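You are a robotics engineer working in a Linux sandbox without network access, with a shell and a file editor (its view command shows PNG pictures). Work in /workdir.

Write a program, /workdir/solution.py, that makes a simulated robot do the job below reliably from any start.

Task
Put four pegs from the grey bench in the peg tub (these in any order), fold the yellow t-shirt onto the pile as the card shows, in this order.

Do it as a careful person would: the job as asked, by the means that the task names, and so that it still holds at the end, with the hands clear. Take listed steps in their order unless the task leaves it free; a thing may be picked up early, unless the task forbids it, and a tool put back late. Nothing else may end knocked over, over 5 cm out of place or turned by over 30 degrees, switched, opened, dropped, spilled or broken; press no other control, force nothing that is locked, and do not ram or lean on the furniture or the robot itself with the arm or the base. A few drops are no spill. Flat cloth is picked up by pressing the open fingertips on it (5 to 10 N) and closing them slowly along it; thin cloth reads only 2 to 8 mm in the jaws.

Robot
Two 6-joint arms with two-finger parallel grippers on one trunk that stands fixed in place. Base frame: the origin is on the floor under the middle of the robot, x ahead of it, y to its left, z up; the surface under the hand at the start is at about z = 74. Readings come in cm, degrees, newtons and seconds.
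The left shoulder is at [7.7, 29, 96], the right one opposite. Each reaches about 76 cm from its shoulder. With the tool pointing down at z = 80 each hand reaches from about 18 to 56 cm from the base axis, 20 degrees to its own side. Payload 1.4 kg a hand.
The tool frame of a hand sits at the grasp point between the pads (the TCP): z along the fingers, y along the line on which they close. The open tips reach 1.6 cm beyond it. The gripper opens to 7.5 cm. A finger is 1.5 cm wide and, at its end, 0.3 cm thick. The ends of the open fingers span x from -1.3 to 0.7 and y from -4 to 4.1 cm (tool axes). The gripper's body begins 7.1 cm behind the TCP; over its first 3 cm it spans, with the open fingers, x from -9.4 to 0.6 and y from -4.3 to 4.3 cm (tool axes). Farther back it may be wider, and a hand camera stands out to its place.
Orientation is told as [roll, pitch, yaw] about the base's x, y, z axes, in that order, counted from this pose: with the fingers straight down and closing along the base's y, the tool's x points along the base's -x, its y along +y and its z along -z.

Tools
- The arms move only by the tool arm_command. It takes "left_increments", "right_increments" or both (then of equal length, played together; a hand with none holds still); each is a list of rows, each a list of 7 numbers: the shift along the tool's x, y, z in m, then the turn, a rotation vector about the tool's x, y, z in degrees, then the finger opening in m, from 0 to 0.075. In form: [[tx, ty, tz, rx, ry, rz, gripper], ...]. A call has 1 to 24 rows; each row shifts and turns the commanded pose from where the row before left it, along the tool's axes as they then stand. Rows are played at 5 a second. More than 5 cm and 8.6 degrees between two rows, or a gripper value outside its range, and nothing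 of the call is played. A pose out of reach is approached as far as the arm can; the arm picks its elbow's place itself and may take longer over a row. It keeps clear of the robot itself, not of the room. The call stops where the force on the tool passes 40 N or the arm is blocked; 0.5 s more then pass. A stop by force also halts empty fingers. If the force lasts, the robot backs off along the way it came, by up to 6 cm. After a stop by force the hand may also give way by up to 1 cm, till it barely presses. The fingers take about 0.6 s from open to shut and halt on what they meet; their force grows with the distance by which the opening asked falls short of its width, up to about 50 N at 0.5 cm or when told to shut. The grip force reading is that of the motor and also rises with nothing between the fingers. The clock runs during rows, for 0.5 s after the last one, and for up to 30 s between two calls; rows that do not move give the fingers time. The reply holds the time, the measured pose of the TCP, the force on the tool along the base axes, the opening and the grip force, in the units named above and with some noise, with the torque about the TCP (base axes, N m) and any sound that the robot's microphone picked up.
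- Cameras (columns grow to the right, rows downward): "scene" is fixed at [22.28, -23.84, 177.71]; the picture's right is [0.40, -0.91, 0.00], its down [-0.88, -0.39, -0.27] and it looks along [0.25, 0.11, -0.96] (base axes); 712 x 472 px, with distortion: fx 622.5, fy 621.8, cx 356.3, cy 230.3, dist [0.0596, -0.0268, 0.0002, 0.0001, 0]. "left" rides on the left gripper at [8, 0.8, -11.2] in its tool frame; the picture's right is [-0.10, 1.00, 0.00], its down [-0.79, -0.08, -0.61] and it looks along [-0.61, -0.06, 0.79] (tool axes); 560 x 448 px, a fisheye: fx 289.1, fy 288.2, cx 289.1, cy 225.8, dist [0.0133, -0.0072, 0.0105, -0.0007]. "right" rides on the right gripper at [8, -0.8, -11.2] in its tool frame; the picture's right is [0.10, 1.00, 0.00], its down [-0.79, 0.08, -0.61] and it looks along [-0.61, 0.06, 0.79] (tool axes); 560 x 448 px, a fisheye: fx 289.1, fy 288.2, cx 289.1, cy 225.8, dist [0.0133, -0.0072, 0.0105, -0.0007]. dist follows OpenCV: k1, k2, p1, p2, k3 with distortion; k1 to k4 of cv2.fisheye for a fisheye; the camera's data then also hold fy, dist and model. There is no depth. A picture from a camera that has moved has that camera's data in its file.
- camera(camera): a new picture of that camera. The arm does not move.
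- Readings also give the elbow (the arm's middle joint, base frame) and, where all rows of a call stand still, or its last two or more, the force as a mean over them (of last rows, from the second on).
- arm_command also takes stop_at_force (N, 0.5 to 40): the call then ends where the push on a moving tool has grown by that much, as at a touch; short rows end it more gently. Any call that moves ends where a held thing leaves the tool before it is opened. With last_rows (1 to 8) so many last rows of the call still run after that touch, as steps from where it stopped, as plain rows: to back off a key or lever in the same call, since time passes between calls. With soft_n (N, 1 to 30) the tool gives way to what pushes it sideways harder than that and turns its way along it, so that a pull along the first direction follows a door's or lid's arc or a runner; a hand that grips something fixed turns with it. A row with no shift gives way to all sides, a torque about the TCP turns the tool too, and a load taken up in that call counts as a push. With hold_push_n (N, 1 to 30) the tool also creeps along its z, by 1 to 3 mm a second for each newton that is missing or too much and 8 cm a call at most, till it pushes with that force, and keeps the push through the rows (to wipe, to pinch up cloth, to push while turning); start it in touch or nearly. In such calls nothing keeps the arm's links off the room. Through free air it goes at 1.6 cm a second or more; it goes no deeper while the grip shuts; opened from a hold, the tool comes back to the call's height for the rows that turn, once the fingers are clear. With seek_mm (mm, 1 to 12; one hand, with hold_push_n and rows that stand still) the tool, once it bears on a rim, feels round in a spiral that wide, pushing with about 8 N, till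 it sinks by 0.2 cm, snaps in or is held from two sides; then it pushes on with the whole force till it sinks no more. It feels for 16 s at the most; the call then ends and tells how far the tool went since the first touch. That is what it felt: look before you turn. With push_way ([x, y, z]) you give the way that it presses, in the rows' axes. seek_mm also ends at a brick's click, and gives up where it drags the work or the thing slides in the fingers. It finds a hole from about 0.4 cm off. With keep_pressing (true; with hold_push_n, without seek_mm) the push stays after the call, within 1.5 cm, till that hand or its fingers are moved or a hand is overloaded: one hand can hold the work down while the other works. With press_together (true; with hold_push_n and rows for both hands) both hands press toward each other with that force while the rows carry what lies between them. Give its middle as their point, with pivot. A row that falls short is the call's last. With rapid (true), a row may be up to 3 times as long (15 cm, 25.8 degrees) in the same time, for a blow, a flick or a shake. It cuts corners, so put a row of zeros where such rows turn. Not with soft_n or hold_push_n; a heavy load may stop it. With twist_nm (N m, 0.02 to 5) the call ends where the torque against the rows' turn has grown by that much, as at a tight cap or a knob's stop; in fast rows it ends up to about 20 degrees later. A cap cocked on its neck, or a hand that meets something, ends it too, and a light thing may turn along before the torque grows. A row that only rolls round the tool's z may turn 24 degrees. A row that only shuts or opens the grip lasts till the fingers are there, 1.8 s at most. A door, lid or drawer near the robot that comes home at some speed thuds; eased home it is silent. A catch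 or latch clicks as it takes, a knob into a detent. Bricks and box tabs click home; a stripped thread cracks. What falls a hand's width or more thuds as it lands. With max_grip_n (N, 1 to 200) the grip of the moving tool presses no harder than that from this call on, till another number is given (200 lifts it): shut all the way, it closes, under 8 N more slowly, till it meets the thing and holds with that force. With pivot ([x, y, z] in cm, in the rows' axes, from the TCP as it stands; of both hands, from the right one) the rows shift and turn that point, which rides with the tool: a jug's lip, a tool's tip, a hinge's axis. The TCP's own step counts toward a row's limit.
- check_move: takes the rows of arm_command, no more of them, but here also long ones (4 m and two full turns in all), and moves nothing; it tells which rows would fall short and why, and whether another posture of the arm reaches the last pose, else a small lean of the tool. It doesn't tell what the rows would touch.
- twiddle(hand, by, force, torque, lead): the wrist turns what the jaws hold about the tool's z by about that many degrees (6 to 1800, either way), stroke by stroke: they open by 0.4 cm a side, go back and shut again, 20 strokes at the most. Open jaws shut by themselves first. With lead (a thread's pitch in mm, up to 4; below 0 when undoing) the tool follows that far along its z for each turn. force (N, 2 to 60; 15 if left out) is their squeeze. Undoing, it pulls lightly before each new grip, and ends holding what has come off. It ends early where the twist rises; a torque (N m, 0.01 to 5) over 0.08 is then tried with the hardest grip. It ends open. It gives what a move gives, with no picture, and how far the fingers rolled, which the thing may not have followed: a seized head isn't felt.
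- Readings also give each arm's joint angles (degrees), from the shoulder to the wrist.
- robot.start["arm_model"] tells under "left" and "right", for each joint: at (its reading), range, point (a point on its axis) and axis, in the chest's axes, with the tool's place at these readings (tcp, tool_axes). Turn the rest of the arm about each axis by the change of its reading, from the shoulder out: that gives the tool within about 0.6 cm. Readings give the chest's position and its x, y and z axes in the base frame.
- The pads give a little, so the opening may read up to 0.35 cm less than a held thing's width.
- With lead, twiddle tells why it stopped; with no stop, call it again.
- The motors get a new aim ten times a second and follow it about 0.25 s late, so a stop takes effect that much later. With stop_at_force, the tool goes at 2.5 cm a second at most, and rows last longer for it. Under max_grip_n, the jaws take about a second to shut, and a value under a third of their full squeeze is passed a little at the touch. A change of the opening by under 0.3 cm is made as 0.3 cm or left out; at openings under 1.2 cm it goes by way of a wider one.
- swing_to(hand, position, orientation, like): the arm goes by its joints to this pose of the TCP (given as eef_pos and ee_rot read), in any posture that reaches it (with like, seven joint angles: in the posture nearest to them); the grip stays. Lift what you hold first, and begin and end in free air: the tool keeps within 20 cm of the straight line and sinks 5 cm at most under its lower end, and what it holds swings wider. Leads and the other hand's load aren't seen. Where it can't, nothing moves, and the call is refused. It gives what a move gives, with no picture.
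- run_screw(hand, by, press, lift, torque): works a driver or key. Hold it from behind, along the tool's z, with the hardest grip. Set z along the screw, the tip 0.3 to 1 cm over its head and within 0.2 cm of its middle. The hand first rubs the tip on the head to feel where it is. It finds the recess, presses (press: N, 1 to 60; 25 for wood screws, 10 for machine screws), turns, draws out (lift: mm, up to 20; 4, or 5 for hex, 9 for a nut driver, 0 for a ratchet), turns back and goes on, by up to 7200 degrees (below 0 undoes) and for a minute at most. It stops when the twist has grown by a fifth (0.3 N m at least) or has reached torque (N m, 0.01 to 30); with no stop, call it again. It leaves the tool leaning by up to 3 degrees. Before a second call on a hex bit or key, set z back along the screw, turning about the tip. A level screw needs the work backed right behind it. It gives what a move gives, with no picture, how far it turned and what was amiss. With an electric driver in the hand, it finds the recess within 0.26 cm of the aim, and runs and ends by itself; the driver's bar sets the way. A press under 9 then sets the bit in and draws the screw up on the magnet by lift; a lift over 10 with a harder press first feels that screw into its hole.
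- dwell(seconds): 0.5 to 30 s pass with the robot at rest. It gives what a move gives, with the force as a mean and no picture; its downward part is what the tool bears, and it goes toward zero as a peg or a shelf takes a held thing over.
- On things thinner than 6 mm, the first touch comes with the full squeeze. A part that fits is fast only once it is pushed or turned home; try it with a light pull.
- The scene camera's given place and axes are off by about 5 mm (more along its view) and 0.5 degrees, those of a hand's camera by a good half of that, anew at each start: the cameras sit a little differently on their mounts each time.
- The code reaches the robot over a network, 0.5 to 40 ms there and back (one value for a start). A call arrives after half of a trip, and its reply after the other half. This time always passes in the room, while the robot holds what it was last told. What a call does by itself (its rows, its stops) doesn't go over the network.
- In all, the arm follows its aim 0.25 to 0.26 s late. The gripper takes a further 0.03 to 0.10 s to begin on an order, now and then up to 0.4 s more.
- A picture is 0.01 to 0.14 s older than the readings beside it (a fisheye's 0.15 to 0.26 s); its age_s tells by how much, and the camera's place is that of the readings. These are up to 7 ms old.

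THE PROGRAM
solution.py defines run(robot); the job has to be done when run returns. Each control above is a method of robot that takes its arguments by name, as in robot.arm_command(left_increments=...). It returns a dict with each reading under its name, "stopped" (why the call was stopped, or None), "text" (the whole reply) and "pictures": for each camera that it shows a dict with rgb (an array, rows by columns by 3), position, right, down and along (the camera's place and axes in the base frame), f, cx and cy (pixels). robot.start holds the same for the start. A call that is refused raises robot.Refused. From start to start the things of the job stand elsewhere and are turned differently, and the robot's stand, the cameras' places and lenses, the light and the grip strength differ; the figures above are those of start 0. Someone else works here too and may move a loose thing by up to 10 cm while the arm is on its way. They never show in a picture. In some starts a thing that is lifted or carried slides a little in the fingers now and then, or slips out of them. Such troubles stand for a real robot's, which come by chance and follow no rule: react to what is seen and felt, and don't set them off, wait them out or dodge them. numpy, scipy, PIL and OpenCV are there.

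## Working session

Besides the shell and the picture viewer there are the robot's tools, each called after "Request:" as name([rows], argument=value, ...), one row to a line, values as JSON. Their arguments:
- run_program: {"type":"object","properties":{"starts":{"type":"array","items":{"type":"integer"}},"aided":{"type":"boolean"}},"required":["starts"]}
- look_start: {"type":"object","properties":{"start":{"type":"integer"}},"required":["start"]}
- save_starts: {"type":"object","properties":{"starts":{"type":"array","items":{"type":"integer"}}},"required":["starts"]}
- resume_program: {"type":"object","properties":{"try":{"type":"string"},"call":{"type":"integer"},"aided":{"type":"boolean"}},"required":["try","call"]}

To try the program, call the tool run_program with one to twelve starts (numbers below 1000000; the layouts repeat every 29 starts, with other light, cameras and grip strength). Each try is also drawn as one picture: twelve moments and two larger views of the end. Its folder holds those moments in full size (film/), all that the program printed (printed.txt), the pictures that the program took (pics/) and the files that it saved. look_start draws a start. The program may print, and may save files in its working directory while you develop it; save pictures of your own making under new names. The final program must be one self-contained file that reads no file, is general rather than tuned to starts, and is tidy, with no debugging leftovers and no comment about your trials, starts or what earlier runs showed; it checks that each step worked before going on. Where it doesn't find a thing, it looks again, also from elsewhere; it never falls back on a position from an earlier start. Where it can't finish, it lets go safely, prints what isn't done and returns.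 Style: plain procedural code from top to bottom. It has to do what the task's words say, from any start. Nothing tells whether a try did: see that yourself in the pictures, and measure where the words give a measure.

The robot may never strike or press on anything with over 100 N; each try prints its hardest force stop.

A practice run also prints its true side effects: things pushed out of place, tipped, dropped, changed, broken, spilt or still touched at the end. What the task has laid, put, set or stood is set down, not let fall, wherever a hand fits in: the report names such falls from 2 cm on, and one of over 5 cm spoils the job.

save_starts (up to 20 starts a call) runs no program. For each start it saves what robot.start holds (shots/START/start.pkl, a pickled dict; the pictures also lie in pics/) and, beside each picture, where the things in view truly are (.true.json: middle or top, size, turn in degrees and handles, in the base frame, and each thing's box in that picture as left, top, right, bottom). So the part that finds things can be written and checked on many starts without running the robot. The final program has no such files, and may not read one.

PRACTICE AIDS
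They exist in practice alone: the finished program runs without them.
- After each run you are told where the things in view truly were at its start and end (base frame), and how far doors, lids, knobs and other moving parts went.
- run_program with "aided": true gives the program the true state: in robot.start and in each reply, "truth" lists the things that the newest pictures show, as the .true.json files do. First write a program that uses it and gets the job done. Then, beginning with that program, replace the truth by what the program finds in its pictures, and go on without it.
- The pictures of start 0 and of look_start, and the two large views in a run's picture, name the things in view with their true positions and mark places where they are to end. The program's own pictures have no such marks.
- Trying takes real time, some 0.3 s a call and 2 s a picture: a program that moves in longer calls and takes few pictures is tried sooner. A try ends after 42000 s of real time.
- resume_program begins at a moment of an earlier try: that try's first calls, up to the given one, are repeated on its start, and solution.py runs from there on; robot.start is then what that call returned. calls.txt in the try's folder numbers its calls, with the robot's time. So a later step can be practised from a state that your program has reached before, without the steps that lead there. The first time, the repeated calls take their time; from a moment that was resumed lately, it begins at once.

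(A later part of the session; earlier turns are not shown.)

```bash
cd /workdir && sed -n 1,330p src/e_cloth.py
```

```text
# ---------------------------------------------------------------- handling cloth

def see_shirt(z=BENCH + 0.4):
    """Look till the whole shirt has been seen; keep its top view and give its colours."""
    views, targets = [], [GRID[state["shirt"]].mean(0)]
    ground = (depth(state["bench"]) > -1.5) | (depth(closed(state["bench"], 15)) > 0) & (state["card"] < 5)
    for attempt in range(5):
        stands = ((110, 0, 0), (102, 0, 0), (102, 50, 0), (102, -50, 0))
        views += itertools.islice(views_of(nearest_hand(targets[-1]), targets[-1], stands), 1)
        found = []
        if views:
            colours, quality = mosaic(views, z)
            found = patches(closed(coloured(colours, "yellow") & ground & (quality > 0), 0.4), 60)
        if not found:
            views += sweep("left", (5, -40)) + sweep("right", (-50, -5, 40))
            continue
        unseen = [GRID[patch].mean(0) for patch in patches(rim_of(found[0], 0, 1.5) & ground & (quality < 0.22), 0.5)]
        unseen = [place for place in unseen if norm(place - targets).min() > 4]
        if not unseen:
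            break
        targets.append(unseen[0])
    if not found:
        raise Trouble("the shirt is not on the bench")
    printed = (depth(found[0]) > -4) & ground & (colours[..., 2] - colours[..., 0] > 0.3) & (state["obstacles"] > 2)
    state["shirt"] = opened(ndimage.binary_fill_holes(found[0] | closed(printed | found[0], 0.6)), 0.4)
    state["shirt"] = patches(state["shirt"], 0)[0]
    keep(colours)  #dev
    return colours


def corners_of(mask):
    """The convex corners of a mask: their places, the headings that lead into them, and their angles."""
    edge = ndimage.gaussian_filter1d(outline(mask), 1.5, axis=0, mode="wrap")
    before, after = (np.roll(edge, shift, 0) - edge for shift in (10, -10))
    angle = abs(wrap(heading(before) - heading(after)))
    angle[~mask[cell(edge + (before + after) / 2)]] = 180
    sharp = (angle == ndimage.minimum_filter1d(angle, 25, mode="wrap")) & (angle < 140)
    return edge[sharp], heading(before + after)[sharp], angle[sharp]


def pinch_options(hand, spot, yaw, fussy, period):
    """Costs and postures (over and on the cloth) of the pinches with level fingertips at a spot, the cheapest first.

    They close across about this yaw; with a period of 360 it also matters which finger is on which side.
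    """
    turn, lean = choices(np.arange(-180, 180, 10), np.arange(-45, 53, 3))
    axes = tool(yaw + turn, lean)
    tcp = at(spot - 1.6 * axes[:, :2, 2], BENCH + tip_drop(axes, PINCH))
    ways = np.stack([solve(hand, tcp + height * UP, axes) for height in (3.5, -PRESS)], 1)
    cost = 0.05 * abs(ways[:, 1, 5]) + 0.5 * abs(lean) + 0.5 * np.clip(35 - ways[:, 0, 2], 0, None)
    cost += fussy * abs(wrap(turn, period))
    able = np.flatnonzero((headroom(hand, ways).min(1) > -0.5) & (fussy * abs(wrap(turn, period)) < 46))
    order = able[np.argsort(cost[able])]
    return cost[order], ways[order]


def level_yaw(hand, joints):
    return heading(pose_of(hand, joints)[1][:, 1]) - 90


def plan_pinches(spots, yaws, fussy=0.3, period=180):
    """Postures of the best pinches for these hands at their spots; None if there are none."""
    options = {hand: pinch_options(hand, spots[hand], yaws[hand], fussy, period) for hand in spots}
    if not all(len(costs) for costs, _ in options.values()):
        return None
    if len(spots) == 1:
        return {hand: ways[0] for hand, (_, ways) in options.items()}
    costs = options["left"][0][:, None] + options["right"][0]
    order = np.argsort(costs, None)[:12000]
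    for some in np.array_split(order, len(order) // 600 + 1):
        ways = {hand: options[hand][1][k] for hand, k in zip(HANDS, np.unravel_index(some, costs.shape))}
        apart = gap(ways).min(1) > 3
        if apart.any():
            return {hand: ways[hand][apart.argmax()] for hand in HANDS}


def shifted(hand, joints, shift):
    """These postures with the TCP shifted, where the arm can do that."""
    tcp, axes = pose_of(hand, joints)
    moved = tilted(hand, tcp + shift, axes)
    return np.where(np.isnan(moved), joints, moved)


def seen_shift(hand, spot, z):
    """How far this hand sees the shirt's outline round a spot off from where the top view has it."""
    colours, quality = top_view(snapshot(hand), z)
    near = (norm(GRID - spot) < 9) & (depth(quality > 0.1) > 0.5)
    edge = GRID[near & (abs(depth(closed(coloured(colours, "yellow"), 0.4))) < 0.2)]
    shifts = np.stack(choices(*[np.arange(-2, 2.1, CELL)] * 2), 1)
    misfit = abs(depth(state["shirt"])[cell(edge - shifts[:, None])]).clip(0, 1.5).sum(1)
    return shifts[(misfit / max(len(edge), 30) + 0.08 * norm(shifts)).argmin()]


def approach(plans, opening, z=BENCH + 0.5):
    """Bring the hands over their pinches and let each check its place by its own camera; give the shifts found."""
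    high = {hand: shifted(hand, plans[hand][0], 6 * UP) for hand in plans}
    if len(plans) == 2 and gap(high) < 2.5:
        high = {hand: plans[hand][0] for hand in plans}
    travel(high, opening=0)
    shifts = {hand: at(seen_shift(hand, pose_of(hand, plans[hand][1])[0][:2], z), 0) for hand in plans}
    log("shifts", *shifts.values())  #dev
    for hand in plans:
        plans[hand] = shifted(hand, plans[hand], shifts[hand])
    move({hand: [plans[hand][0]] for hand in plans}, opening=opening, rest=1)
    return shifts


def press(goals, deep, harder=dict.fromkeys(HANDS, 0)):
    """Go down to these postures, and trim them till the fingertips bear on the cloth as hard as they should.

    An arm is the stiffer the nearer it works to its base, and so is told to go less deep there.
    """
    far = {hand: norm(pose_of(hand, goals[hand])[0][:2] - BASE[hand][:2]) for hand in goals}
    wanted = {hand: (deep + harder[hand]) * np.clip((far[hand] / 46) ** 2, 0.55, 1) for hand in goals}
    off = {hand: deep - wanted[hand] for hand in goals}
    for _ in range(4):
        goals = {hand: shifted(hand, goals[hand], UP * np.clip(off[hand], -0.7, 0.7)) for hand in goals}
        try:
            move({hand: [goals[hand]] for hand in goals}, step=2, rest=1)
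        except Trouble:
            wanted = {hand: 0.7 * wanted[hand] for hand in goals}
            off = dict.fromkeys(goals, 0.6)
            continue
        off = {hand: lag(hand)[2] - wanted[hand] for hand in goals}
        log("press", *[np.r_[lag(hand), wanted[hand], state["reply"][hand + "_wrist_force"][2]] for hand in goals])  #dev
        if max(map(abs, off.values())) < 0.35:
            return


def pinch(plans, opening=PINCH):
    """Press the open fingertips on the cloth and close them, harder and again where they come up empty."""
    empty = list(plans)
    for attempt in range(3):
        harder = {hand: 0.3 * attempt + 0.08 * min(state["misses"][hand], 3) for hand in empty}
        press({hand: plans[hand][1] for hand in empty}, PRESS, harder)
        grip(empty, 0)
        log("shut", *[round(width(hand), 2) for hand in plans])  #dev
        empty = [hand for hand in plans if width(hand) < 0.11]
        if not empty:
            return
        state["misses"].update({hand: state["misses"][hand] + 1 for hand in empty})
        move({hand: [plans[hand][0]] for hand in empty}, opening=opening + 0.7 * (attempt + 1))
    raise Trouble("the cloth could not be pinched")


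def release(hands, opening=PINCH):
    grip(hands, opening, rest=1)
    rise(hands, 6)


def yaw_of(hand):
    """The yaw of a hand, as postures takes it."""
    joints = aim_joints(hand)
    tcp, axes = pose_of(hand, joints)
    facing = bearing(hand, tcp)
    tilt = np.degrees(np.arctan2(axes[:2, 2] @ unit(facing), -axes[2, 2]))
    return heading(axes[:, 1] @ tool(facing, tilt) @ DOWN) + facing - 90


def carry(paths, yaws, step=4.6, rest=0):
    """Take the hands along these lists of points, in step, turning them evenly to these yaws."""
    ways = {}
    for hand, path in paths.items():
        facing = bearing(hand, path)
        first = wrap(yaw_of(hand) - bearing(hand, aim_point(hand)))
        rolls = np.linspace(first, np.clip(wrap(yaws[hand] - facing[-1]), -105, 105), len(path) + 1)[1:]
        ways[hand] = postures(hand, path, facing + rolls)
        for share, margin in ((1, -0.7), (0.5, -0.7), (0, -0.7), (0, -2)):
            others = postures(hand, path, facing + rolls * share, margin)
            ways[hand] = np.where(np.isnan(ways[hand]), others, ways[hand])
    both = {hand: ways.get(hand, aim_joints(hand)) for hand in HANDS}
    if gap(both).min() < -1:
        log("carry", gap(both), *[np.c_[paths[h], ways[h]] for h in paths])  #dev
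        raise Trouble("the hands cannot take the cloth that way")
    move(ways, step=step, rest=rest)
    if not all(map(holds, paths)):
        raise Trouble("the cloth slipped")


def strain(hand, points):
    """How hard it is for a hand to work at these places on the bench: zero where it is easy."""
    far = norm(points - BASE[hand][:2])
    near_robot = np.clip(25 - points[..., 0], 0, None) * (abs(points[..., 1]) < 60)
    return 0.1 * np.clip(far - 56, 0, None) ** 2 + 3 * np.clip(far - 67, 0, None) + 0.3 * near_robot ** 2


def sampled(headings, count=6000):
    """Places on the bench, spread evenly, each with one of these headings."""
    draw = np.random.default_rng(0)
    places = GRID[(state["free_of_tub"] > 1) & (norm(GRID) < 85)]
    return places[draw.integers(len(places), size=count)], draw.choice(headings, count)


def lay_path(end, trail, run, height):
    """Points from this high and this far toward the trailing heading down to the end of a lay."""
    shares = np.linspace(1, 0, 7)
    return at(end[:, None] + (run[:, None] * shares)[..., None] * unit(trail)[:, None],
              BENCH + 2.3 + height[:, None] * shares)


def best_lay(paths, cost):
    """Of the lays with these paths for the hands, the index of the cheapest that the arms can follow."""
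    order = np.argsort(cost)
    for some in np.array_split(order[:1200], 8):
        ways = {hand: postures(hand, paths[hand][some], bearing(hand, paths[hand][some])) for hand in paths}
        able = np.all([~np.isnan(way).any((1, 2)) for way in ways.values()], 0)
        if len(ways) == 2:
            able &= gap(ways).min(1) > 2
        if able.any():
            return some[able.argmax()]
    raise Trouble("there is no room to lay the shirt out")


def hold_points(middles, trail, span):
    """Where the left and the right hand are, this far apart across the trailing heading, round these middles."""
    across = at(unit(90 + wrap(trail, 180)), 0)[..., None, :] * span / 2
    return {"left": middles + across, "right": middles - across}


def lift_to(points, yaws):
    """Lift the cloth, upward first and then over, till the hands are at these points."""
    shares = np.linspace(0, 1, 7)[1:, None] ** vec(1.6, 1.6, 0.9)
    carry({hand: aim_point(hand) + (points[hand] - aim_point(hand)) * shares for hand in points}, yaws)


def stretch():
    """Draw the hands apart till the cloth between them is taut; give the span that it has."""
    for _ in range(16):
        across = aim_point("left") - aim_point("right")
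        way = across / norm(across)
        held_back = (lag("right") - lag("left")) @ way
        log("span", norm(across), held_back)  #dev
        if held_back > 1.7 or norm(across) > 56:
            break
        carry({hand: (aim_point(hand) + way * side)[None] for hand, side in zip(HANDS, (1.5, -1.5))},
              {hand: yaw_of(hand) for hand in HANDS}, rest=1)
    return norm(across) - held_back - 0.5


def plan_strip(hand, way):
    """A path for one hand that draws what hangs from it into a strip trailing about this way, both ends in reach."""
    end, trail = sampled(ALL_ROUND, 30000)
    off = abs(wrap(trail - way))
    run = np.resize(vec(68, 60, 52), len(end))
    paths = lay_path(end, trail, run, np.full(len(end), 51))
    room = state["free"][cell(placed(np.stack(choices(np.linspace(0, 48, 7), (-5, 5)), 1), end, trail))]
    cost = short_of(room, 5).sum(1) - 0.05 * np.minimum(room.min(1), 12) + 0.03 * off + 0.15 * short_of(-off, -40)
    cost += short_of(state["free"][cell(paths[:, 0])], 4) - 0.1 * run
    tips = end, end + 48 * unit(trail)
    cost += np.min([strain("left", left) + strain("right", right) for left, right in (tips, tips[::-1])], 0)
    cost += strain(hand, end) + 99 * (norm(paths[:, 0, :2] - BASE[hand][:2]) > 66)
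    best = best_lay({hand: paths}, cost)
    log("strip", hand, end[best], trail[best], run[best], cost[best])  #dev
    return paths[best]


def lay_strip(hand, path):
    lift_to({hand: path[0]}, {hand: bearing(hand, path[0])})
    carry({hand: path[1:]}, {hand: bearing(hand, path[-1])})
    release([hand])
    state.update(shirt=norm(GRID - path[4, :2]) < 5, held=path[-1:, :2], way=path[0, 1] - path[-1, 1])


def let_go():
    """Free the hands: lay down what hangs from them, open them and lift them clear."""
    for _ in range(4):
        hanging = sorted((hand for hand in HANDS if holds(hand) and aim_point(hand)[2] > BENCH + 4), key=width)[-1:]
        try:
            for hand in HANDS:
                if hand not in hanging:
                    release([hand], min(max(width(hand) + 1, 2.5), 7.5))
            for hand in hanging:
                park(OTHER[hand])
                lay_strip(hand, plan_strip(hand, 90 if hand == "left" else -90))
            return
        except Trouble as trouble:
            log("trouble letting go", trouble)  #dev
            continue


# ---------------------------------------------------------------- spreading the shirt

def plan_spread():
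    """Where to spread the shirt for folding: the middle of its hem and the heading of its collar."""
    hem, collar = sampled(np.arange(150, 231, 2.5), 60000)

    def points(*marks):
        return placed(vec(*marks, *(vec(*marks) * (1, -1))), hem, collar)

    body = points((0, 2), (0, 7), (0, 11), (0, 15.5), (14, 15.5))
    sleeves, neck = points((26, 18), (34, 19)), points((LENGTH, 6))
    cost = 3 * short_of(state["free_of_tub"][cell(np.concatenate([body, sleeves], 1))], 2).sum(1)
    cost += 0.4 * short_of(state["free_of_tub"][cell(neck)], 2).sum(1) + 0.25 * abs(collar - 180)
    for_tub = state["free_of_tub"][cell(placed(vec((-6, -25), (0, -27), (10, -28)), hem, collar))].max(1)
    cost += 2 * short_of(for_tub, TUB_RADIUS + 2)
    cost += 0.5 * short_of(state["obstacles"][cell(points((26, 22), (34, 24)))], 4).sum(1)
    cost += 2 * short_of(sleeves[:, 1::2, 0], 22).sum(1) + 0.3 * short_of(neck[..., 0], 21).sum(1)
    cost += 1.5 * short_of(points((31, 0))[:, 0, 1], -5)
    for hand, corner in zip(HANDS[::-1], np.swapaxes(points((1.4, 6)), 0, 1)):
        far = norm(corner - BASE[hand][:2])
        cost += 0.015 * short_of(-far, -56) ** 2 + 0.5 * short_of(-far, -63.5) + 6 * short_of(-far, -66.5)
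    best = cost.argmin()
    log("spread at", hem[best], collar[best], cost[best])  #dev
    return hem[best], collar[best]


def work_area(hem, collar):
    """The cells that a shirt spread here covers, and those between it and the pile."""
    shirt = placed(vec((0, -16), (0, 16), (26, -18), (34, -25), (LENGTH, -20), (LENGTH, 30)), hem, collar)
    return covered(np.vstack([shirt, placed(vec((14, 0), (-14, 0)), state["pile"][:2], state["pile"][2])]))


def brink_from(place, way):
    """How far the bench goes on from this place toward this heading."""
    steps = np.arange(15, 70, 0.5)
    return steps[state["bench"][cell(place + steps[:, None] * unit(way))].argmin()]


def plan_hem_lay():
    """Middles between the hands that lay the hanging shirt in its place, over the bench's edge if there is room."""
    hem, collar = state["spread"]
    brink = brink_from(hem, collar)
    if (hem + brink * unit(collar))[0] > PLATE[0] + 7:
        along, height = vec((brink + 4, 49), (brink + 4, 33), (brink + 3, 17), (brink - 3, 12), (brink * 0.65, 8),
                            (brink * 0.35, 5), (2.7, 2.3)).T
    else:
        run = min((hem[0] - PLATE[0] - 2) / -unit(collar)[0], LENGTH + 5)
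        along, height = np.vstack([(run, 49), np.linspace((run, min(run + 1, 44)), (2, 2.3), 7)]).T
    return at(hem + along[:, None] * unit(collar), BENCH + height), collar
```

```bash
cd /workdir && sed -n 330,570p src/e_cloth.py
```

```text
def plan_lay(span):
    """Middles between the hands that lay out what hangs between them toward the robot; and where it trails."""
    end, trail = sampled(np.arange(-60, 61, 5.0), 15000)
    run = np.resize(vec(39, 36, 33), len(end))
    middles = lay_path(end, trail, run, run)
    sheet = np.stack(choices(np.linspace(0, 32, 5), np.linspace(-1, 1, 5)), 1)
    sheet[:, 1] *= np.interp(sheet[:, 0], (0, 32), (span / 2 + 2, 17))
    cost = short_of(state["free"][cell(placed(sheet, end, trail))], 3.5).sum(1) + 0.02 * abs(trail) - 0.3 * run
    cost += short_of(state["free"][cell(placed(vec((0, -12), (0, 0), (0, 12)), middles[:, 0, :2], trail))], 1).sum(1)
    for along, width_there in ((0, span), (30, 26)):
        for hand, points in hold_points(at(end + along * unit(trail), 0)[:, None], trail, width_there).items():
            cost += strain(hand, points[:, 0, :2])
    paths = hold_points(middles, trail, span)
    cost += sum(2 * short_of(-norm(paths[hand][:, 0, :2] - BASE[hand][:2]), -64) for hand in HANDS)
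    best = best_lay(paths, cost)
    log("lay two", span, end[best], trail[best], run[best], cost[best])  #dev
    return middles[best], trail[best]


def smooth_out(yaw):
    """Set both pinches down and open them outward, so that the fingertips draw the pleats flat."""
    spots = {hand: aim_point(hand)[:2] + 1.6 * pose_of(hand, aim_joints(hand))[1][:2, 2] for hand in HANDS}
    landings = plan_pinches(spots, dict.fromkeys(HANDS, yaw), fussy=2, period=360)
    if landings:
        move({hand: [shifted(hand, landings[hand][1], 0.2 * UP)] for hand in HANDS}, step=2, rest=1)
        apart = at(2.2 * unit(heading(spots["left"] - spots["right"])), 0)
        move({hand: [shifted(hand, aim_joints(hand), side * apart)] for hand, side in zip(HANDS, (1, -1))},
             step=0.8, opening=PINCH, rest=1)


def lay_by_two(plans, likely_hem):
    """Hang the shirt from two pinches, draw it taut and lay it out: in its place for folding if they hold the hem.

    Gives the kind of lay that it was.
    """
    span = norm(pose_of("left", plans["left"][1])[0] - pose_of("right", plans["right"][1])[0])
    middles, trail = plan_hem_lay() if likely_hem else plan_lay(max(span, 40))
    approach(plans, PINCH)
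    pinch(plans)
    hang = hold_points(middles, trail, max(span - 4, 20))
    lift_to({hand: hang[hand][0] for hand in HANDS}, dict.fromkeys(HANDS, wrap(trail, 180)))
    span = stretch()
    by_hem = BREADTH - 8 < span < BREADTH + (4.5 if likely_hem else -1)
    log("taut", span, by_hem)  #dev
    middles, trail = plan_hem_lay() if by_hem else plan_lay(span)
    paths, yaws = hold_points(middles, trail, span), dict.fromkeys(HANDS, wrap(trail, 180))
    lift_to({hand: paths[hand][0] for hand in HANDS}, yaws)
    carry({hand: paths[hand][1:] for hand in HANDS}, yaws, step=3.2 if by_hem else 4.6)
    if by_hem:
        smooth_out(wrap(trail, 180))
    release(HANDS)
    state["shirt"] = norm(GRID - middles[-1, :2] - 18 * unit(trail)) < 5
    state["held"] = np.array([paths[hand][-1, :2] for hand in HANDS])
    return "hem" if by_hem else "pair"


def lay_by_one(spots, yaws, ways):
    """Lay the shirt as a strip from the first of these spots that can be pinched, if possible by a single layer."""
    tried = 0
    for spot, yaw, way in zip(spots, yaws, ways):
        options = {hand: pinch_options(hand, spot, yaw, 0.2, 180) for hand in HANDS}
        hand = min(HANDS, key=lambda hand: options[hand][0].min(initial=np.inf))
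        if not len(options[hand][0]):
            continue
        plans, path = {hand: options[hand][1][0]}, plan_strip(hand, way)
        park(OTHER[hand])
        approach(plans, PINCH)
        pinch(plans)
        tried += 1
        if width(hand) < 0.65 or tried == 2:
            lay_strip(hand, path)
            return
        release([hand])
    raise Trouble("no corner of the shirt could be pinched")


def find_hem():
    """The middle of the hem, the heading from it toward the collar, and its length, if the hem lies open."""
    places, _, _ = corners_of(state["shirt"])
    inside = depth(state["shirt"])
    best = 1, None
    for first, second in itertools.permutations(places, 2):
        span, middle, collar = norm(second - first), (first + second) / 2, heading(second - first) + 90
        if BREADTH - 6 < span < BREADTH + 3:
            edge = np.stack(choices(0, np.linspace(-0.5, 0.5, 13) * span), 1)
            sides = [np.stack(choices(np.arange(2, 15, 2), side * span / 2), 1) for side in (-1, 1)]
            edge, *sides = (abs(inside[cell(placed(line, middle, collar))]) for line in (edge, *sides))
            filled = inside[cell(middle + 9 * unit(collar))] > 6
            score = 4 - edge.max() - min(side.mean() for side in sides) - 0.4 * max(side.mean() for side in sides)
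            if filled and score > best[0]:
                best = score, (middle, collar, span)
    log("hem", best[0])  #dev
    return best[1]


def shows_print(colours, hem, collar):
    """Whether the print shows on the chest of a shirt with the middle of its hem here."""
    along, across = ((GRID - hem) @ unit(collar + turn) for turn in (0, 90))
    chest = (along > 15) & (along < 26) & (abs(across) < 8) & (depth(state["shirt"]) > 1.5)
    return (chest & (colours[..., 2] > colours[..., 0])).sum() * CELL ** 2 > 5


def lies_flat(hem, collar):
    """Whether the shirt covers its whole shape, as far as that is on the bench, with both sleeves out."""
    half = np.vstack([np.stack(choices(np.arange(6, 35, 2), np.arange(0, 15, 2)), 1),
                      [[2, 0], [2, 6], [2, 13], [32, 16.3], [38.5, 0], [39, 6]]])
    shape = np.vstack([half, half * (1, -1)])
    where = cell(placed(shape, hem, collar))
    along, across = ((GRID[state["shirt"]] - hem) @ unit(collar + turn) for turn in (0, 90))
    stray = (along < -3) | (along < 20) & (abs(across) > 17.5) | (along > LENGTH + 3)
    log("flat", shape[~state["shirt"][where] & state["bench"][where]][:6], stray.sum())  #dev
    return (state["shirt"][where] | ~state["bench"][where] | (GRID_X[where] < PLATE[0] + 5)).all() and stray.sum() * CELL ** 2 < 2


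def plan_pair(spots, yaws, fussy=0.3, period=180):
    """Pinches for the left and the right hand at these spots; None if the hands would have to cross or cannot."""
    if abs(wrap(heading(spots[0] - spots[1]) - 90)) < 65:
        return plan_pinches(dict(zip(HANDS, spots)), dict(zip(HANDS, yaws)), fussy, period)


def pair_at(corners, pairs):
    """Pinches at the first of these pairs of corners that the hands can take; None if there is none."""
    places, inward, _ = corners
    for pair in pairs[:6]:
        order = sorted(pair, key=lambda k: -places[k, 1])
        plans = plan_pair(places[order] + 2.3 * unit(inward[order]), inward[order])
        if plans:
            log("pair", places[order])  #dev
            return plans


def pairs_to_take(places, least):
    """Pairs of these corners, the best first: those that may be the hem's, and those that open the shirt further.

    The hem is a straight edge that trailed in the last lay. The ends of a strip must be this far apart.
    """
    held, inside, hems, others = state["held"], depth(state["shirt"]), {}, {}
    trailing = abs((places - held[0]) @ unit(heading(held[-1] - held[0]) + 90))
    for new, old in itertools.permutations(range(len(places)), 2):
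        span, off = norm(places[new] - places[old]), norm(held - places[old]).min()
        edge = inside[cell(np.linspace(places[new], places[old], 15))]
        if len(held) == 1 and span > least:
            others[new, old] = span
        elif len(held) == 2 and trailing[new] > 12 and off < 8 and span > 20:
            others[new, old] = trailing[new] - 0.3 * off + 0.3 * span
        elif len(held) == 2 and trailing[new] > trailing[old] > 13 and 22.5 < span < 34 and abs(edge - 1.8).max() < 2.4:
            hems[new, old] = trailing[new] + trailing[old]
    return [sorted(pairs, key=pairs.get, reverse=True) for pairs in (hems, others)]


def lay_by_a_corner(lays):
    """Lay the shirt from the corner that trailed last time, or else from a sharp and near one.

    Strips go to and fro, so that each end keeps to its own side.
    """
    places, inward, angles = corners_of(state["shirt"])
    cost = angles + norm(places) + 5 * np.minimum(strain("left", places), strain("right", places))
    if len(state["held"]):
        cost -= 5 * norm(places[:, None] - state["held"]).min(1)
    elif len(lays) > 1:
        cost += 40 * np.random.default_rng(len(lays)).random(len(cost))
    order = np.argsort(cost)
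    way = 90 if lays[-1] in ("strip", "turn") and state["way"] < 0 else -90
    lay_by_one(places[order] + 2.3 * unit(inward[order]), inward[order], itertools.repeat(way))
    return "strip"


def lay_open_shirt(hem, collar, face_up):
    """Lay an open shirt anew, each hand taking a corner of the side that is its own once the shirt lies face down.

    Where the hands would have to cross for that, one corner is first taken to its own side, and the rest trails.
    """
    sides = vec(1, -1) if face_up else vec(-1, 1)
    inner = GRID[depth(state["shirt"]) > 1.6]
    corners = [inner[(inner @ unit(collar + 135 * side)).argmax()] for side in sides]
    sleeves = [hem + station * unit(collar) + (outer - 2) * unit(collar + 90 * side)
               for side in sides for outer, station in [widest(hem, collar, side, np.arange(22, 38.0))]]
    spots, yaws = np.array(corners + sleeves), collar - np.r_[45 * sides, 90 * sides]
    for pair in ([2, 3], [0, 3], [2, 1]):
        plans = plan_pair(spots[pair], yaws[pair])
        if plans:
            log("known pair", pair, spots[pair])  #dev
            return lay_by_two(plans, False)
    lay_by_one(spots, yaws, (-90, 90, -90, 90))
    return "turn"


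def lay_anew(colours, lays):
    """Lay the shirt in the way that suits how it lies after these kinds of lay; give the kind of this one."""
    area = state["shirt"].sum() * CELL ** 2
    if lays[-1] == "hem" and area > 950:
        return lay_open_shirt(*state["spread"], shows_print(colours, *state["spread"]))
    found = find_hem() if lays[-1] in ("hem", "pair") else None
    if found:
        hem, collar, span = found
        face_up = shows_print(colours, hem, collar)
        spots = placed(vec((1, 1.9 - span / 2), (1, span / 2 - 1.9)), hem, collar)
        plans = None if face_up else plan_pair(spots, [collar - 180] * 2, 1, 360)
        log("face up", face_up, collar, bool(plans))  #dev
        if plans:
            return lay_by_two(plans, True)
        if face_up or area > 950:
            return lay_open_shirt(hem, collar, face_up)
    if len(state["held"]):
        corners = corners_of(state["shirt"])
        sure = lays[-1] == "turn" or lays[-3:] == ["strip"] * 3
        hems, others = pairs_to_take(corners[0], 34 if sure else 40 if lays[-2:] == ["strip"] * 2 else 44)
        plans = pair_at(corners, hems) if lays[-1] == "pair" and lays[-2] in ("pair", "hem") else None
        if plans:
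            return lay_by_two(plans, True)
        plans = pair_at(corners, others) if lays[-4:] != ["pair"] * 4 and (area > 400 or sure) else None
        if plans:
            return lay_by_two(plans, False)
    return lay_by_a_corner(lays)


def spread_shirt():
    """Open the shirt, corner by corner, till it lies flat and face down; give the middle of its hem and its heading."""
    state["held"], lays = np.zeros((0, 2)), ["none"]
    for _ in range(40):
        try:
            colours = see_shirt()
            if lays[-1] == "hem":
                hem, collar = middle_line(*state["spread"], {1: BREADTH / 2, -1: BREADTH / 2})
                if lies_flat(hem, collar) and not shows_print(colours, hem, collar):
                    return hem, collar
            lays.append(lay_anew(colours, lays))
        except Trouble as trouble:
            log("trouble", trouble)  #dev
            state["held"] = np.zeros((0, 2))
            lays.append("none")
            let_go()
            if lays[-6:] == ["none"] * 6:
                raise
    raise Trouble("the shirt could not be spread")
```

```bash
cd /workdir && cat src/f_fold.py src/g_pile.py; cat dev/w1.py
```

```text
# ---------------------------------------------------------------- folding

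def edges(hem, collar, stations):
    """How far the shirt reaches to either side of its middle line, at these distances from its hem."""
    across = np.arange(-30, 30, CELL)
    inside = state["shirt"][cell(placed(np.stack(choices(stations, across), 1), hem, collar))].reshape(len(across), -1)
    return np.stack([across[inside.argmax(0)], across[::-1][inside[::-1].argmax(0)]]) * inside.any(0)


def ends(hem, collar, places):
    """Where the shirt begins and ends along its length, at these distances from its middle line."""
    return 20 - edges(hem + 20 * unit(collar), collar + 90, places)[::-1]


def reach_of(hem, collar, side, stations):
    return side * edges(hem, collar, stations)[int(side > 0)]


def widest(hem, collar, side, stations):
    """How far the shirt reaches out on this side within these distances from its hem, and at which distance."""
    reaches = ndimage.uniform_filter1d(reach_of(hem, collar, side, stations), 3)
    return reaches.max(), stations[reaches > reaches.max() - 0.7].mean()


def middle_line(hem, collar, halves):
    """The middle of the hem and the heading of the collar, measured from the sides that are {side: this far out}."""
    stations = np.arange(8, 24.0 if min(halves.values()) > 12 else 34.0)
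    for _ in range(2):
        middles = np.mean([side * (reach_of(hem, collar, side, stations) - half) for side, half in halves.items()], 0)
        slope, offset = np.polyfit(stations, middles, 1)
        hem, collar = hem + offset * unit(collar + 90), collar + np.degrees(np.arctan(slope))
    return hem + np.median(ends(hem, collar, np.arange(-5, 6.0))[0]) * unit(collar), collar


def arc(shift, height, landing):
    """Distances and heights along an arc that ends this far above the bench."""
    shares = np.linspace(0, 1, 13)[1:]
    return shift * (1 - np.cos(np.pi * shares)) / 2, height * np.sin(np.pi * shares) ** 1.3 + landing * shares


def plan_flap(hand, spot, way, shift, tilt):
    """Cost, pinch and postures that take an edge at a spot over in an arc, the tool tilting back toward the fold."""
    costs, plans = (values[:150] for values in pinch_options(hand, spot, way + 90, 1, 180))
    along, height = arc(shift, 0.36 * shift, 0.5)
    tilts = turned(at(unit(way + 90), 0) * np.linspace(0, tilt, len(along) + 1)[1:, None])
    axes = tilts @ pose_of(hand, plans[:, 1])[1][:, None]
    tips = spot + along[:, None] * unit(way)
    ways = tilted(hand, at(tips - 1.6 * axes[..., :2, 2], BENCH + height + tip_drop(axes, 0.3)), axes)
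    forced = np.degrees(np.arccos((pose_of(hand, ways)[1][..., 2] * axes[..., 2]).sum(-1).clip(-1, 1))).max(1)
    costs = np.where(headroom(hand, ways).min(1) > -0.5, costs + forced, np.inf)
    best = np.argsort(costs)[:1]
    return costs[best].min(initial=np.inf), plans[best], ways[best]


def fold_edge(hem, collar, side, stations, line, slant, tilt):
    """Take the shirt's side, where it is widest within these distances from the hem, over a fold at this line."""
    for again in range(3):
        outer, station = widest(hem, collar, side, stations)
        if outer < line + 2.8:
            return
        spot = placed(vec((station, side * (outer - 1.1))), hem, collar)[0]
        shift = 2 * (max(outer, BREADTH / 2 + 2 * (tilt > 0) - 2 * again) - line) - 3.8
        options = {(hand, less): plan_flap(hand, spot, collar - (90 - slant) * side, shift, tilt - less)
                   for hand in HANDS for less in {0, tilt / 2, tilt}}
        hand, less = min(options, key=lambda option: options[option][0] + option[1])
        cost, plans, ways = options[hand, less]
        log("flap", hand, side, station, outer, line, shift, tilt - less, cost)  #dev
        if np.isinf(cost):
            raise Trouble("a fold is out of reach")
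        plans = {hand: plans[0]}
        park(OTHER[hand])
        found = approach(plans, PINCH)[hand]
        pinch(plans)
        move({hand: shifted(hand, ways[0], found)}, step=3, rest=1)
        back = -pose_of(hand, aim_joints(hand))[1][:, 2]
        move({hand: [shifted(hand, aim_joints(hand), UP * (tilt - less) / 60)]}, opening=2.5, rest=1)
        move({hand: [shifted(hand, aim_joints(hand), 4 * back)]}, step=2)
        rise([hand], 5)
        see_shirt()
        log("edges", edges(hem, collar, np.arange(2, 40, 6.0)))  #dev
    raise Trouble("a side would not stay folded")


def fold_sides(hem, collar):
    """Fold each side in, at the hem so far that the chest will hide it, then by the sleeve; give the middle line."""
    corner, sleeve = np.arange(2, 3.1, 0.5), np.arange(25, 37.0)
    fold_edge(hem, collar, 1, corner, AT_HEM, 0, 0)
    hem, collar = middle_line(hem, collar, {-1: BREADTH / 2})
    fold_edge(hem, collar, 1, sleeve, AT_SLEEVE, 12, 45)
    hem, collar = middle_line(hem, collar, {-1: BREADTH / 2})
    fold_edge(hem, collar, -1, corner, AT_HEM, 0, 0)
    first = np.median(reach_of(hem, collar, 1, sleeve))
    log("first", first)  #dev
    fold_edge(hem, collar, -1, sleeve, AT_SLEEVE + np.clip(AT_SLEEVE - first, -0.7, 0.5), 12, 45)
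    return middle_line(hem, collar, {1: AT_SLEEVE, -1: AT_SLEEVE})


def plan_hem_fold(spots, collar, shift, draw):
    """Pinches at these spots, and the postures that lift them to draw the shirt back, then roll them over."""
    along = arc(shift, 0, 0)[0]
    height = np.interp(along, (0, 2.5, 8, shift - 7, shift - 2.5, shift), (0, 4, 6.5, 7, 5, 1.5))
    along = short_of(draw, along)
    path = at(along[:, None] * unit(collar), np.maximum(height, 2.2 * draw * (1 - along / 24)))
    plans = plan_pinches(dict(zip(HANDS, spots)), dict(zip(HANDS, (collar + 135, collar - 135))), fussy=1)
    yaws = plans and {hand: level_yaw(hand, plans[hand][1]) + spin for hand, spin in zip(HANDS, (-70, 70))}
    landings = plans and plan_pinches(dict(zip(HANDS, spots + path[-1, :2])), yaws, 1.5, 360)
    log("hem fold", spots, shift, draw, bool(plans), bool(landings))  #dev
    shares = np.linspace(0, 1, len(path) + 1)[1:, None]
    for splay in (0, 6, 12, 18, 24) if landings else ():
        ways = {}
        for hand, side in zip(HANDS, (-1, 1)):
            both = np.array([plans[hand][1], landings[hand][1]])
            first, last = pose_of(hand, both)[0]
            points = first + path + (last - first - at(path[-1, :2], 0)) * shares + PRESS * UP
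            apart = turned(at(-side * unit(collar), 0) * splay * np.sin(np.pi * shares).clip(0, 0.6) / 0.6)
            ways[hand] = tilted(hand, points, apart @ pose_of(hand, between(both, shares[:, 0]))[1])
        if gap(ways).min() > 2.2:
            return plans, ways


def fold_hem(hem, collar):
    """Fold the hem up to the collar by its corners, first drawing the shirt back where it lies too near the robot."""
    sides = edges(hem, collar, np.arange(1.5, 4)).mean(1)
    sides = sides.mean() + max(np.ptp(sides) / 2 - 1.2, 5.5) * vec(-1, 1)
    corners = placed(np.stack([ends(hem, collar, sides)[0].clip(-1.5, 2) + 1.4, sides], 1), hem, collar)
    too_near = 24.5 - (corners + HEM_SHIFT * unit(collar))[:, 0].min()
    draw = np.clip(max(too_near, LENGTH - 4 - brink_from(hem, collar)), 0, 9)
    for inset, more in itertools.product(range(5), (0, 2)):
        planned = plan_hem_fold(corners + inset * unit(collar), collar, HEM_SHIFT - 2 * inset, draw + more)
        if planned:
            break
    else:
        raise Trouble("the hem fold is out of reach")
    plans, ways = planned
    found = approach(plans, PINCH)
    pinch(plans)
    move({hand: shifted(hand, ways[hand], found[hand]) for hand in HANDS}, step=3, rest=1)
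    release(HANDS)
    state["shirt"] = norm(GRID - hem - (32 - draw) * unit(collar)) < 5


def find_fold(place, collar):
    """The middle of the fold of a shirt that is folded in half about here, the heading from it, and its breadth."""
    across = np.arange(-6, 6.5, 0.5)
    for _ in range(2):
        place = place + np.median(edges(place, collar, np.arange(3, 12.0)).mean(0)) * unit(collar + 90)
        slope, offset = np.polyfit(across, ends(place, collar, across)[0], 1)
        place, collar = place + offset * unit(collar), collar - np.degrees(np.arctan(slope))
    sides = edges(place, collar, np.arange(2, 15.0))
    return place, collar, np.percentile(sides[1] - sides[0], 80)


def fold_shirt():
    """Spread the shirt and fold it to the size of those on the pile, anew if need be; give its fold and heading."""
    for attempt in range(FOLD_TRIES):
        hem, collar = spread_shirt()
        checkpoint("flat")  #dev
        try:
            hem, collar = fold_sides(hem, collar)
            checkpoint("sides")  #dev
            fold_hem(hem, collar)
            see_shirt(BENCH + 1.2)
            fold, collar, breadth = find_fold(hem + ends(hem, collar, np.zeros(1))[0] * unit(collar), collar)
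            log("packet", fold, collar, breadth, edges(fold, collar, np.arange(1, 24, 3.0)), ends(fold, collar, np.arange(-8, 9, 4.0)))  #dev
            checkpoint("hem")  #dev
            if abs(breadth - state["pile"][4]) < 2.2 or attempt == FOLD_TRIES - 1:
                return fold, collar
        except Trouble as trouble:
            log("trouble", trouble)  #dev
            let_go()
    raise Trouble("the shirt could not be folded")


# ---------------------------------------------------------------- the pile

def plan_turn(fold, collar, surface, pile):
    """Postures for both hands: over the shirt's fold, on it, up to a pile's far edge, and down onto that pile."""
    middle, angle, length = pile[:2], pile[2], pile[3]
    inward, height = np.array([[-1.6, 23], [-1.6, 16.5], [4.4, 11.5], [10.4, 7], [16.4, 2.6], [length - 1.6, 1.2]]).T
    lay = at(middle + (length / 2 - inward[:, None]) * unit(angle), state["pile_top"] + height)
    back, height = np.array([[1.1, 4], [1.1, 0.3 - PRESS], [2, 6], [4, 13], [6, 20], [7, lay[0, 2] - surface]]).T
    lift = at(fold + back[:, None] * unit(collar), surface + height)
    path = np.concatenate([lift, np.linspace(lift[-1], lay[0], 5)[1:], lay[1:]])
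    ahead = angle + wrap(collar - angle, 180)
    spin, tilt = (np.interp(np.arange(len(path)), (5, 9, 13), values)[:, None]
                  for values in (vec(0, 1, 1) * (angle - ahead), (0, 0.55, 1)))
    flip, lean, last_tilt = choices((90, -90), np.arange(0, 41, 5), (45, 35, 25))
    ways, costs = {}, {}
    for hand, side in zip(HANDS, (1, -1)):
        axes = tool(ahead + flip, lean, ahead - 90 * side)[:, None]
        axes = turned(UP * spin) @ turned(at(unit(ahead - 90), 0) * tilt * last_tilt[:, None, None]) @ axes
        tips = path[:, :2] + 6.5 * side * unit(ahead + 90 + spin[:, 0])
        tcp = at(tips - 1.6 * axes[..., :2, 2], path[:, 2] + tip_drop(axes, 0))
        ways[hand] = np.concatenate([solve(hand, tcp[:, :2], axes[:, :2]), tilted(hand, tcp[:, 2:], axes[:, 2:])], 1)
        able = headroom(hand, ways[hand]).min(1) > -0.5
        ways[hand], costs[hand] = ways[hand][able], (lean ** 2 + 20 * (45 - last_tilt))[able]
        if not able.any():
            return None
    cost = costs["left"][:, None] + costs["right"]
    for pair in zip(*np.unravel_index(np.argsort(cost, None), cost.shape)):
        best = {hand: ways[hand][k] for hand, k in zip(HANDS, pair)}
        if gap(best).min() > 2.8:
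            return [{hand: best[hand][part] for hand in HANDS} for part in (slice(2), slice(2, 10), slice(10, None))]


def easy_angle(place):
    """The heading, near to the one it had, in which the pile is easiest to push home from this place."""
    home = state["pile_home"]
    most = np.clip(0.6 * norm(home[:2] - place), 10, 20)
    return home[2] + np.clip(wrap(heading(home[:2] - place) - home[2], 90), -most, most)


def can_turn(fold, collar, spare):
    """Whether both hands can lay the shirt on the pile where it stands, and could if it stood this much off."""
    offs = ((0, 0, 0), (0.6, -0.8, -1.5), (0.6, -0.8, 1.5), (-1, 0, 0))
    return all(plan_turn(fold, collar, BENCH, state["pile"] + spare * vec(*off, 0, 0)) for off in offs)


def plan_dock(fold, collar):
    """The nearest place and heading for the pile at which both hands can lay the shirt on it, with some to spare."""
    pile = state["pile"]
    middle, angle = sampled(np.arange(-40, 41, 5.0), 40000)
    rim = np.stack(choices((-0.5, 0, 0.5), (-0.5, 0, 0.5)), 1) * pile[3:]
    shares = np.linspace(0.2, 1, 5)[:, None]
    way = cell(placed(rim, pile[:2] + (middle - pile[:2]) * shares[..., None], pile[2] + (angle - pile[2]) * shares))
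    room = -depth(state["shirt"] | (state["card"] > 0) | (norm(GRID - state["tub"]) < TUB_RADIUS))[way].max((0, 2))
    hang = placed(vec((pile[3] / 2 + 2, 6.5), (pile[3] / 2 + 6, 10), (pile[3] / 2 + 6, -10)), middle, angle)
    cost = norm(middle - pile[:2]) + 0.6 * abs(angle - easy_angle(middle)) + 3 * short_of(room, 4) + 99 * (room < 1)
    cost += 3 * short_of(depth(state["bench"])[way][-1], 3).max(1) + 3 * short_of(middle[:, 0], 43 + 0.15 * abs(angle))
    cost += 0.5 * state["card"][cell(hang)].max(1) + 5 * short_of(-norm(hang[:, 0] - BASE["left"][:2]), -73)
    try:
        for _ in range(50):
            best = cost.argmin()
            state["pile"] = np.r_[middle[best], angle[best], pile[3:]]
            map_things()
            if can_turn(fold, collar, 2):
                log("dock", middle[best], angle[best], cost[best])  #dev
                return middle[best], angle[best]
            cost[(norm(middle - middle[best]) < 3) & (abs(angle - angle[best]) < 12)] = np.inf
    finally:
        state["pile"] = pile
        map_things()
    raise Trouble("there is no place where both hands reach the pile")


def plan_slide_of_pile(hand, spots, yaws, leans, height):
    """Cost and postures that take the open, level fingertips through these spots with the best of these yaws."""
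    axes = tool(yaws[..., None], leans[:, None])
    ways = solve(hand, at(spots[:, None] - 1.6 * axes[..., :2, 2], height + tip_drop(axes, WIDE)), axes)
    cost = abs(leans[:, None]) + short_of(ways[..., 2], 35) + 0.05 * abs(ways[..., 5])
    cost[headroom(hand, ways) < -0.5] = np.inf
    best = cost.min(2).mean(1).argmin()
    return cost[best].min(1).mean(), ways[best, np.arange(len(spots)), cost[best].argmin(1)]


def easiest_slide(*task):
    options = {hand: plan_slide_of_pile(hand, *task) for hand in HANDS}
    hand = min(HANDS, key=lambda hand: options[hand][0])
    return options[hand][0], hand, options[hand][1]


def fetch_pile(fold, collar):
    """Press on the pile and draw it over the bench, till both hands can lay the shirt on it."""
    goal = None
    for _ in range(10):
        middle, angle = state["pile"][:2], state["pile"][2]
        if can_turn(fold, collar, 0.3):
            return
        if goal is None or norm(goal[0] - middle) < 1.5:
            goal = plan_dock(fold, collar)
        shift = unit(heading(goal[0] - middle)) * min(norm(goal[0] - middle) + 1.8, 16)
        shares = np.linspace(0, 1, 5)
        yaw, sign = choices(np.arange(-180, 180, 10), (1, -1))
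        yaws = yaw[:, None] + np.clip(1.2 * wrap(goal[1] - angle), -20, 20) * shares
        for nearer in (0, 2, 4):
            spots = middle - nearer * unit(bearing(nearest_hand(middle), middle)) + shift * shares[:, None]
            cost, hand, way = easiest_slide(spots, yaws, sign[:, None] * np.arange(0, 54, 3.0), state["pile_top"] - DRAG_PRESS)
            if np.isfinite(cost):
                break
        else:
            raise Trouble("the pile is out of reach")
        park(OTHER[hand])
        travel({hand: shifted(hand, way[0], 5 * UP)}, opening=WIDE)
        press({hand: way[0]}, DRAG_PRESS)
        move({hand: shifted(hand, way[1:], aim_point(hand) - pose_of(hand, way[0])[0])}, step=2, rest=1)
        log("dragged", hand, middle, shift, lag(hand))  #dev
        rise([hand], 6)
        state["pile"] = seek(nearest_hand(middle + shift), find_pile, middle + shift, "the pile")
        tell("slid")  #dev
        map_things()
    raise Trouble("the pile could not be drawn within reach")


def see_stack():
    """Middle, heading, length and breadth of the shirt that lies on the pile."""
    state["shirt"] = norm(GRID - state["pile"][:2]) < 5
    see_shirt(state["pile_top"] + 1.5)
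    middle, angle, *sides = box_of(opened(state["shirt"], 2))
    off = wrap(angle - state["pile"][2], 90)
    tell("stack")  #dev
    return np.r_[middle, state["pile"][2] + off, sides[::-1] if abs(wrap(angle - state["pile"][2], 180)) > 45 else sides]


def put_on_pile(fold, collar):
    """Hang the shirt from the corners of its fold and lay it on the pile, which turns it over; again if it lies off."""
    surface, target = BENCH, state["pile"].copy()
    for _ in range(3):
        planned = plan_turn(fold, collar, surface, target)
        if not planned:
            break
        plans, over, down = planned
        approach(plans, 4, surface + 1.2)
        pinch(plans, 4)
        move(over, step=3, rest=3)
        state["robot"].camera(camera="scene")  #dev
        move(down, step=2.2, rest=1)
        log("laid", *[lag(h) for h in HANDS], *[width(h) for h in HANDS])  #dev
        grip(HANDS, 2.2, rest=1)
        move({hand: [shifted(hand, aim_joints(hand), at(-4 * unit(target[2]), 2.5))] for hand in HANDS}, step=2)
        rise(HANDS, 6)
        off = see_stack() - state["pile"]
        log("off", off)  #dev
        if norm(off[:2]) < 1.2 and abs(off[2]) < 5:
            return off
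        target[:3] -= 0.8 * np.clip(off[:3], (-3, -3, -8), (3, 3, 8))
        surface, collar = state["pile_top"], state["pile"][2] + off[2]
        fold, collar, _ = find_fold(state["pile"][:2] + off[:2] - 11 * unit(collar), collar)
    if surface == BENCH:
        raise Trouble("the folded shirt cannot be brought to the pile")
    return off


def push_pile_home(off):
    """Push the pile by the edge of its lowest shirt back to where it stood; the shirt on it lies this much off."""
    home = state["pile_home"]
    state["heap"] = 8
    for _ in range(12):
        middle, angle = state["pile"][:2], state["pile"][2]
        shift = home[:2] - middle
        if norm(shift) < 2.5:
            return
        aside = abs(shift @ unit(angle + 90)) > 3
        nearer = np.clip(0.5 * (norm(home[:2] - BASE[nearest_hand(home[:2])][:2]) - 50), 1, 9)
        shift -= aside * nearer * unit(angle)
        shares = np.linspace(0, 1, 5)
        options = []
        map_things(clothes=0)
        for normal, half in zip(angle + np.arange(0, 360, 90), state["pile"][[3, 4, 3, 4]] / 2):
            slant = np.clip(wrap(heading(shift) - normal), -28, 28)
            far = min(shift @ unit(normal + slant), 14)
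            spins = np.clip(wrap(easy_angle(middle) - angle), -1.3 * far, 1.3 * far) * shares
            spots = middle + far * shares[:, None] * unit(normal + slant)
            spots -= half / np.cos(np.radians(slant)) * unit(normal + slant + spins)
            spots, yaws = np.vstack([spots[0] - 4 * unit(normal), spots]), normal + np.r_[0, spins]
            if far > 1.5:
                leans = np.stack([np.linspace(-22, -43, 8), np.linspace(46, 60, 8)])
                cost, hand, way = easiest_slide(spots, np.stack([yaws + 180, yaws]), leans, BENCH)
                left_over = shift - far * unit(normal + slant)
                cost = cost / 10 + norm(left_over) + 3 * aside * abs(left_over @ unit(angle + 90))
                options.append((cost, hand, way, normal + spins[-1], np.r_[shift - left_over, spins[-1], 0, 0]))
        cost, hand, way, normal, step = min(options, key=lambda option: option[0], default=[np.inf] * 5)
        map_things()
        if np.isinf(cost):
            break
        park(OTHER[hand])
        travel({hand: shifted(hand, way[0], 8 * UP)}, opening=WIDE)
        move({hand: way[:1]}, step=2.5, rest=1)
        move({hand: shifted(hand, way[1:], -UP * min(lag(hand)[2], 0))}, step=2, rest=1)
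        log("pushed", hand, way[0], normal, step, lag(hand))  #dev
        move({hand: [shifted(hand, aim_joints(hand), at(-3.5 * unit(normal), 1))]}, step=2)
        rise([hand], 8)
        state["pile"] = state["pile"] + step
        state["pile"][:3] = (see_stack() - off)[:3]
        log("pile now", state["pile"])  #dev
        map_things()
    if norm(state["pile"][:2] - home[:2]) > 4:
        raise Trouble("the pile is not back in its place")


# ---------------------------------------------------------------- the job

def run(robot):
    robot = Counted(robot)  #dev
    wake(robot)
    steps = ["put the pegs in the tub", "fold the shirt", "lay the shirt on the pile", "put the pile and the tub back"]
    try:
        views = get_to_know()
        state.update(home=state["tub"], pile_home=state["pile"].copy())
        checkpoint("known")  #dev
        stow_pegs(views)
        steps.pop(0)
        state["spread"] = hem, collar = plan_spread()
        clear_tub_from(work_area(hem, collar))
        state["heap"] = 0
        map_things()
        checkpoint("pegs")  #dev
        fold, collar = fold_shirt()
        steps.pop(0)
        fetch_pile(fold, collar)
        checkpoint("docked")  #dev
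        off = put_on_pile(fold, collar)
        checkpoint("pile")  #dev
        steps.pop(0)
        push_pile_home(off)
        put_tub_back()
        steps.pop(0)
        for hand in HANDS:
            park(hand)
    except (Trouble, robot.Refused) as trouble:
        log(traceback.format_exc())  #dev
        let_go()
        print(f"Stopped, as {trouble}. Not done: {'; '.join(steps)}.")
    except Exception:  #dev
        log(traceback.format_exc())  #dev
    pickle.dump(state.get("views"), open("views.pkl", "wb"))  #dev


def run(robot):
    robot = Counted(robot); wake(robot)
    def settle(tag, hand):
        state['reply'] = robot.dwell(seconds=1.0); log(tag, hand, lag(hand), read_joints(hand) - aim_joints(hand), state['reply'][hand + '_joint angles'])
    def swing(hand):
        tcp, axes = state['aim'][hand]
        t = state['reply']['time']
        try:
            r = state['reply'] = robot.swing_to(hand=hand, position=tcp.tolist(), orientation=Rotation.from_matrix(axes @ DOWN).as_euler('xyz', degrees=True).tolist(), like=list(state['reply'][hand + '_joint angles']))
            log('swing', r['time'] - t, r['stopped'], r['text'][:200].replace('\n', ' / '))
        except robot.Refused as e: log('refused', e)
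    try:
        for hand in HANDS:
            park(OTHER[hand])
            J = solve(hand, at(BASE[hand][:2] + 40 * unit(0), 92), tool(0., 10.))
            travel({hand: J}); settle('ref', hand)
            swing(hand); settle('null swing', hand)
            # spoil the aim
            tcp, axes = state['aim'][hand]; state['aim'][hand] = tcp + vec(2, -1.5, 1), turned(vec(0, 3, 4)) @ axes
            move({hand: [J]}); settle('spoilt', hand)
            swing(hand); settle('swung', hand)
            rise([hand], 8); move({hand: [J]}); settle('back', hand)
            # near the bench, and joint 4 toward its end
            for j4 in (70, 76, 80, 84):
                K = vec(0, 10, 75, j4, 90, 0); move({hand: [K]}); settle(f'j4 {j4}', hand)
            swing(hand); settle('swung', hand)
            K = vec(0, 10, 75, 97, 90, 0)
            rows = rows_through(hand, paced({hand: [aim_joints(hand), K]}, 4)[hand]); r = state['reply'] = robot.arm_command(**{hand + '_increments': rows}); log(r['stopped'], [l for l in r['text'].split('\n') if 'reach' in l]); settle('beyond', hand)
            rows = rows_through(hand, paced({hand: [aim_joints(hand), J]}, 4)[hand]); r = state['reply'] = robot.arm_command(**{hand + '_increments': rows}); settle('back without resync', hand)
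            swing(hand); settle('swung', hand)
            move({hand: [solve(hand, at(BASE[hand][:2] + 40 * unit(0), 84), tool(0., 10.))]}); settle('low', hand)
            swing(hand); settle('swung low', hand); rise([hand], 10)
    except Exception: log(traceback.format_exc())
```

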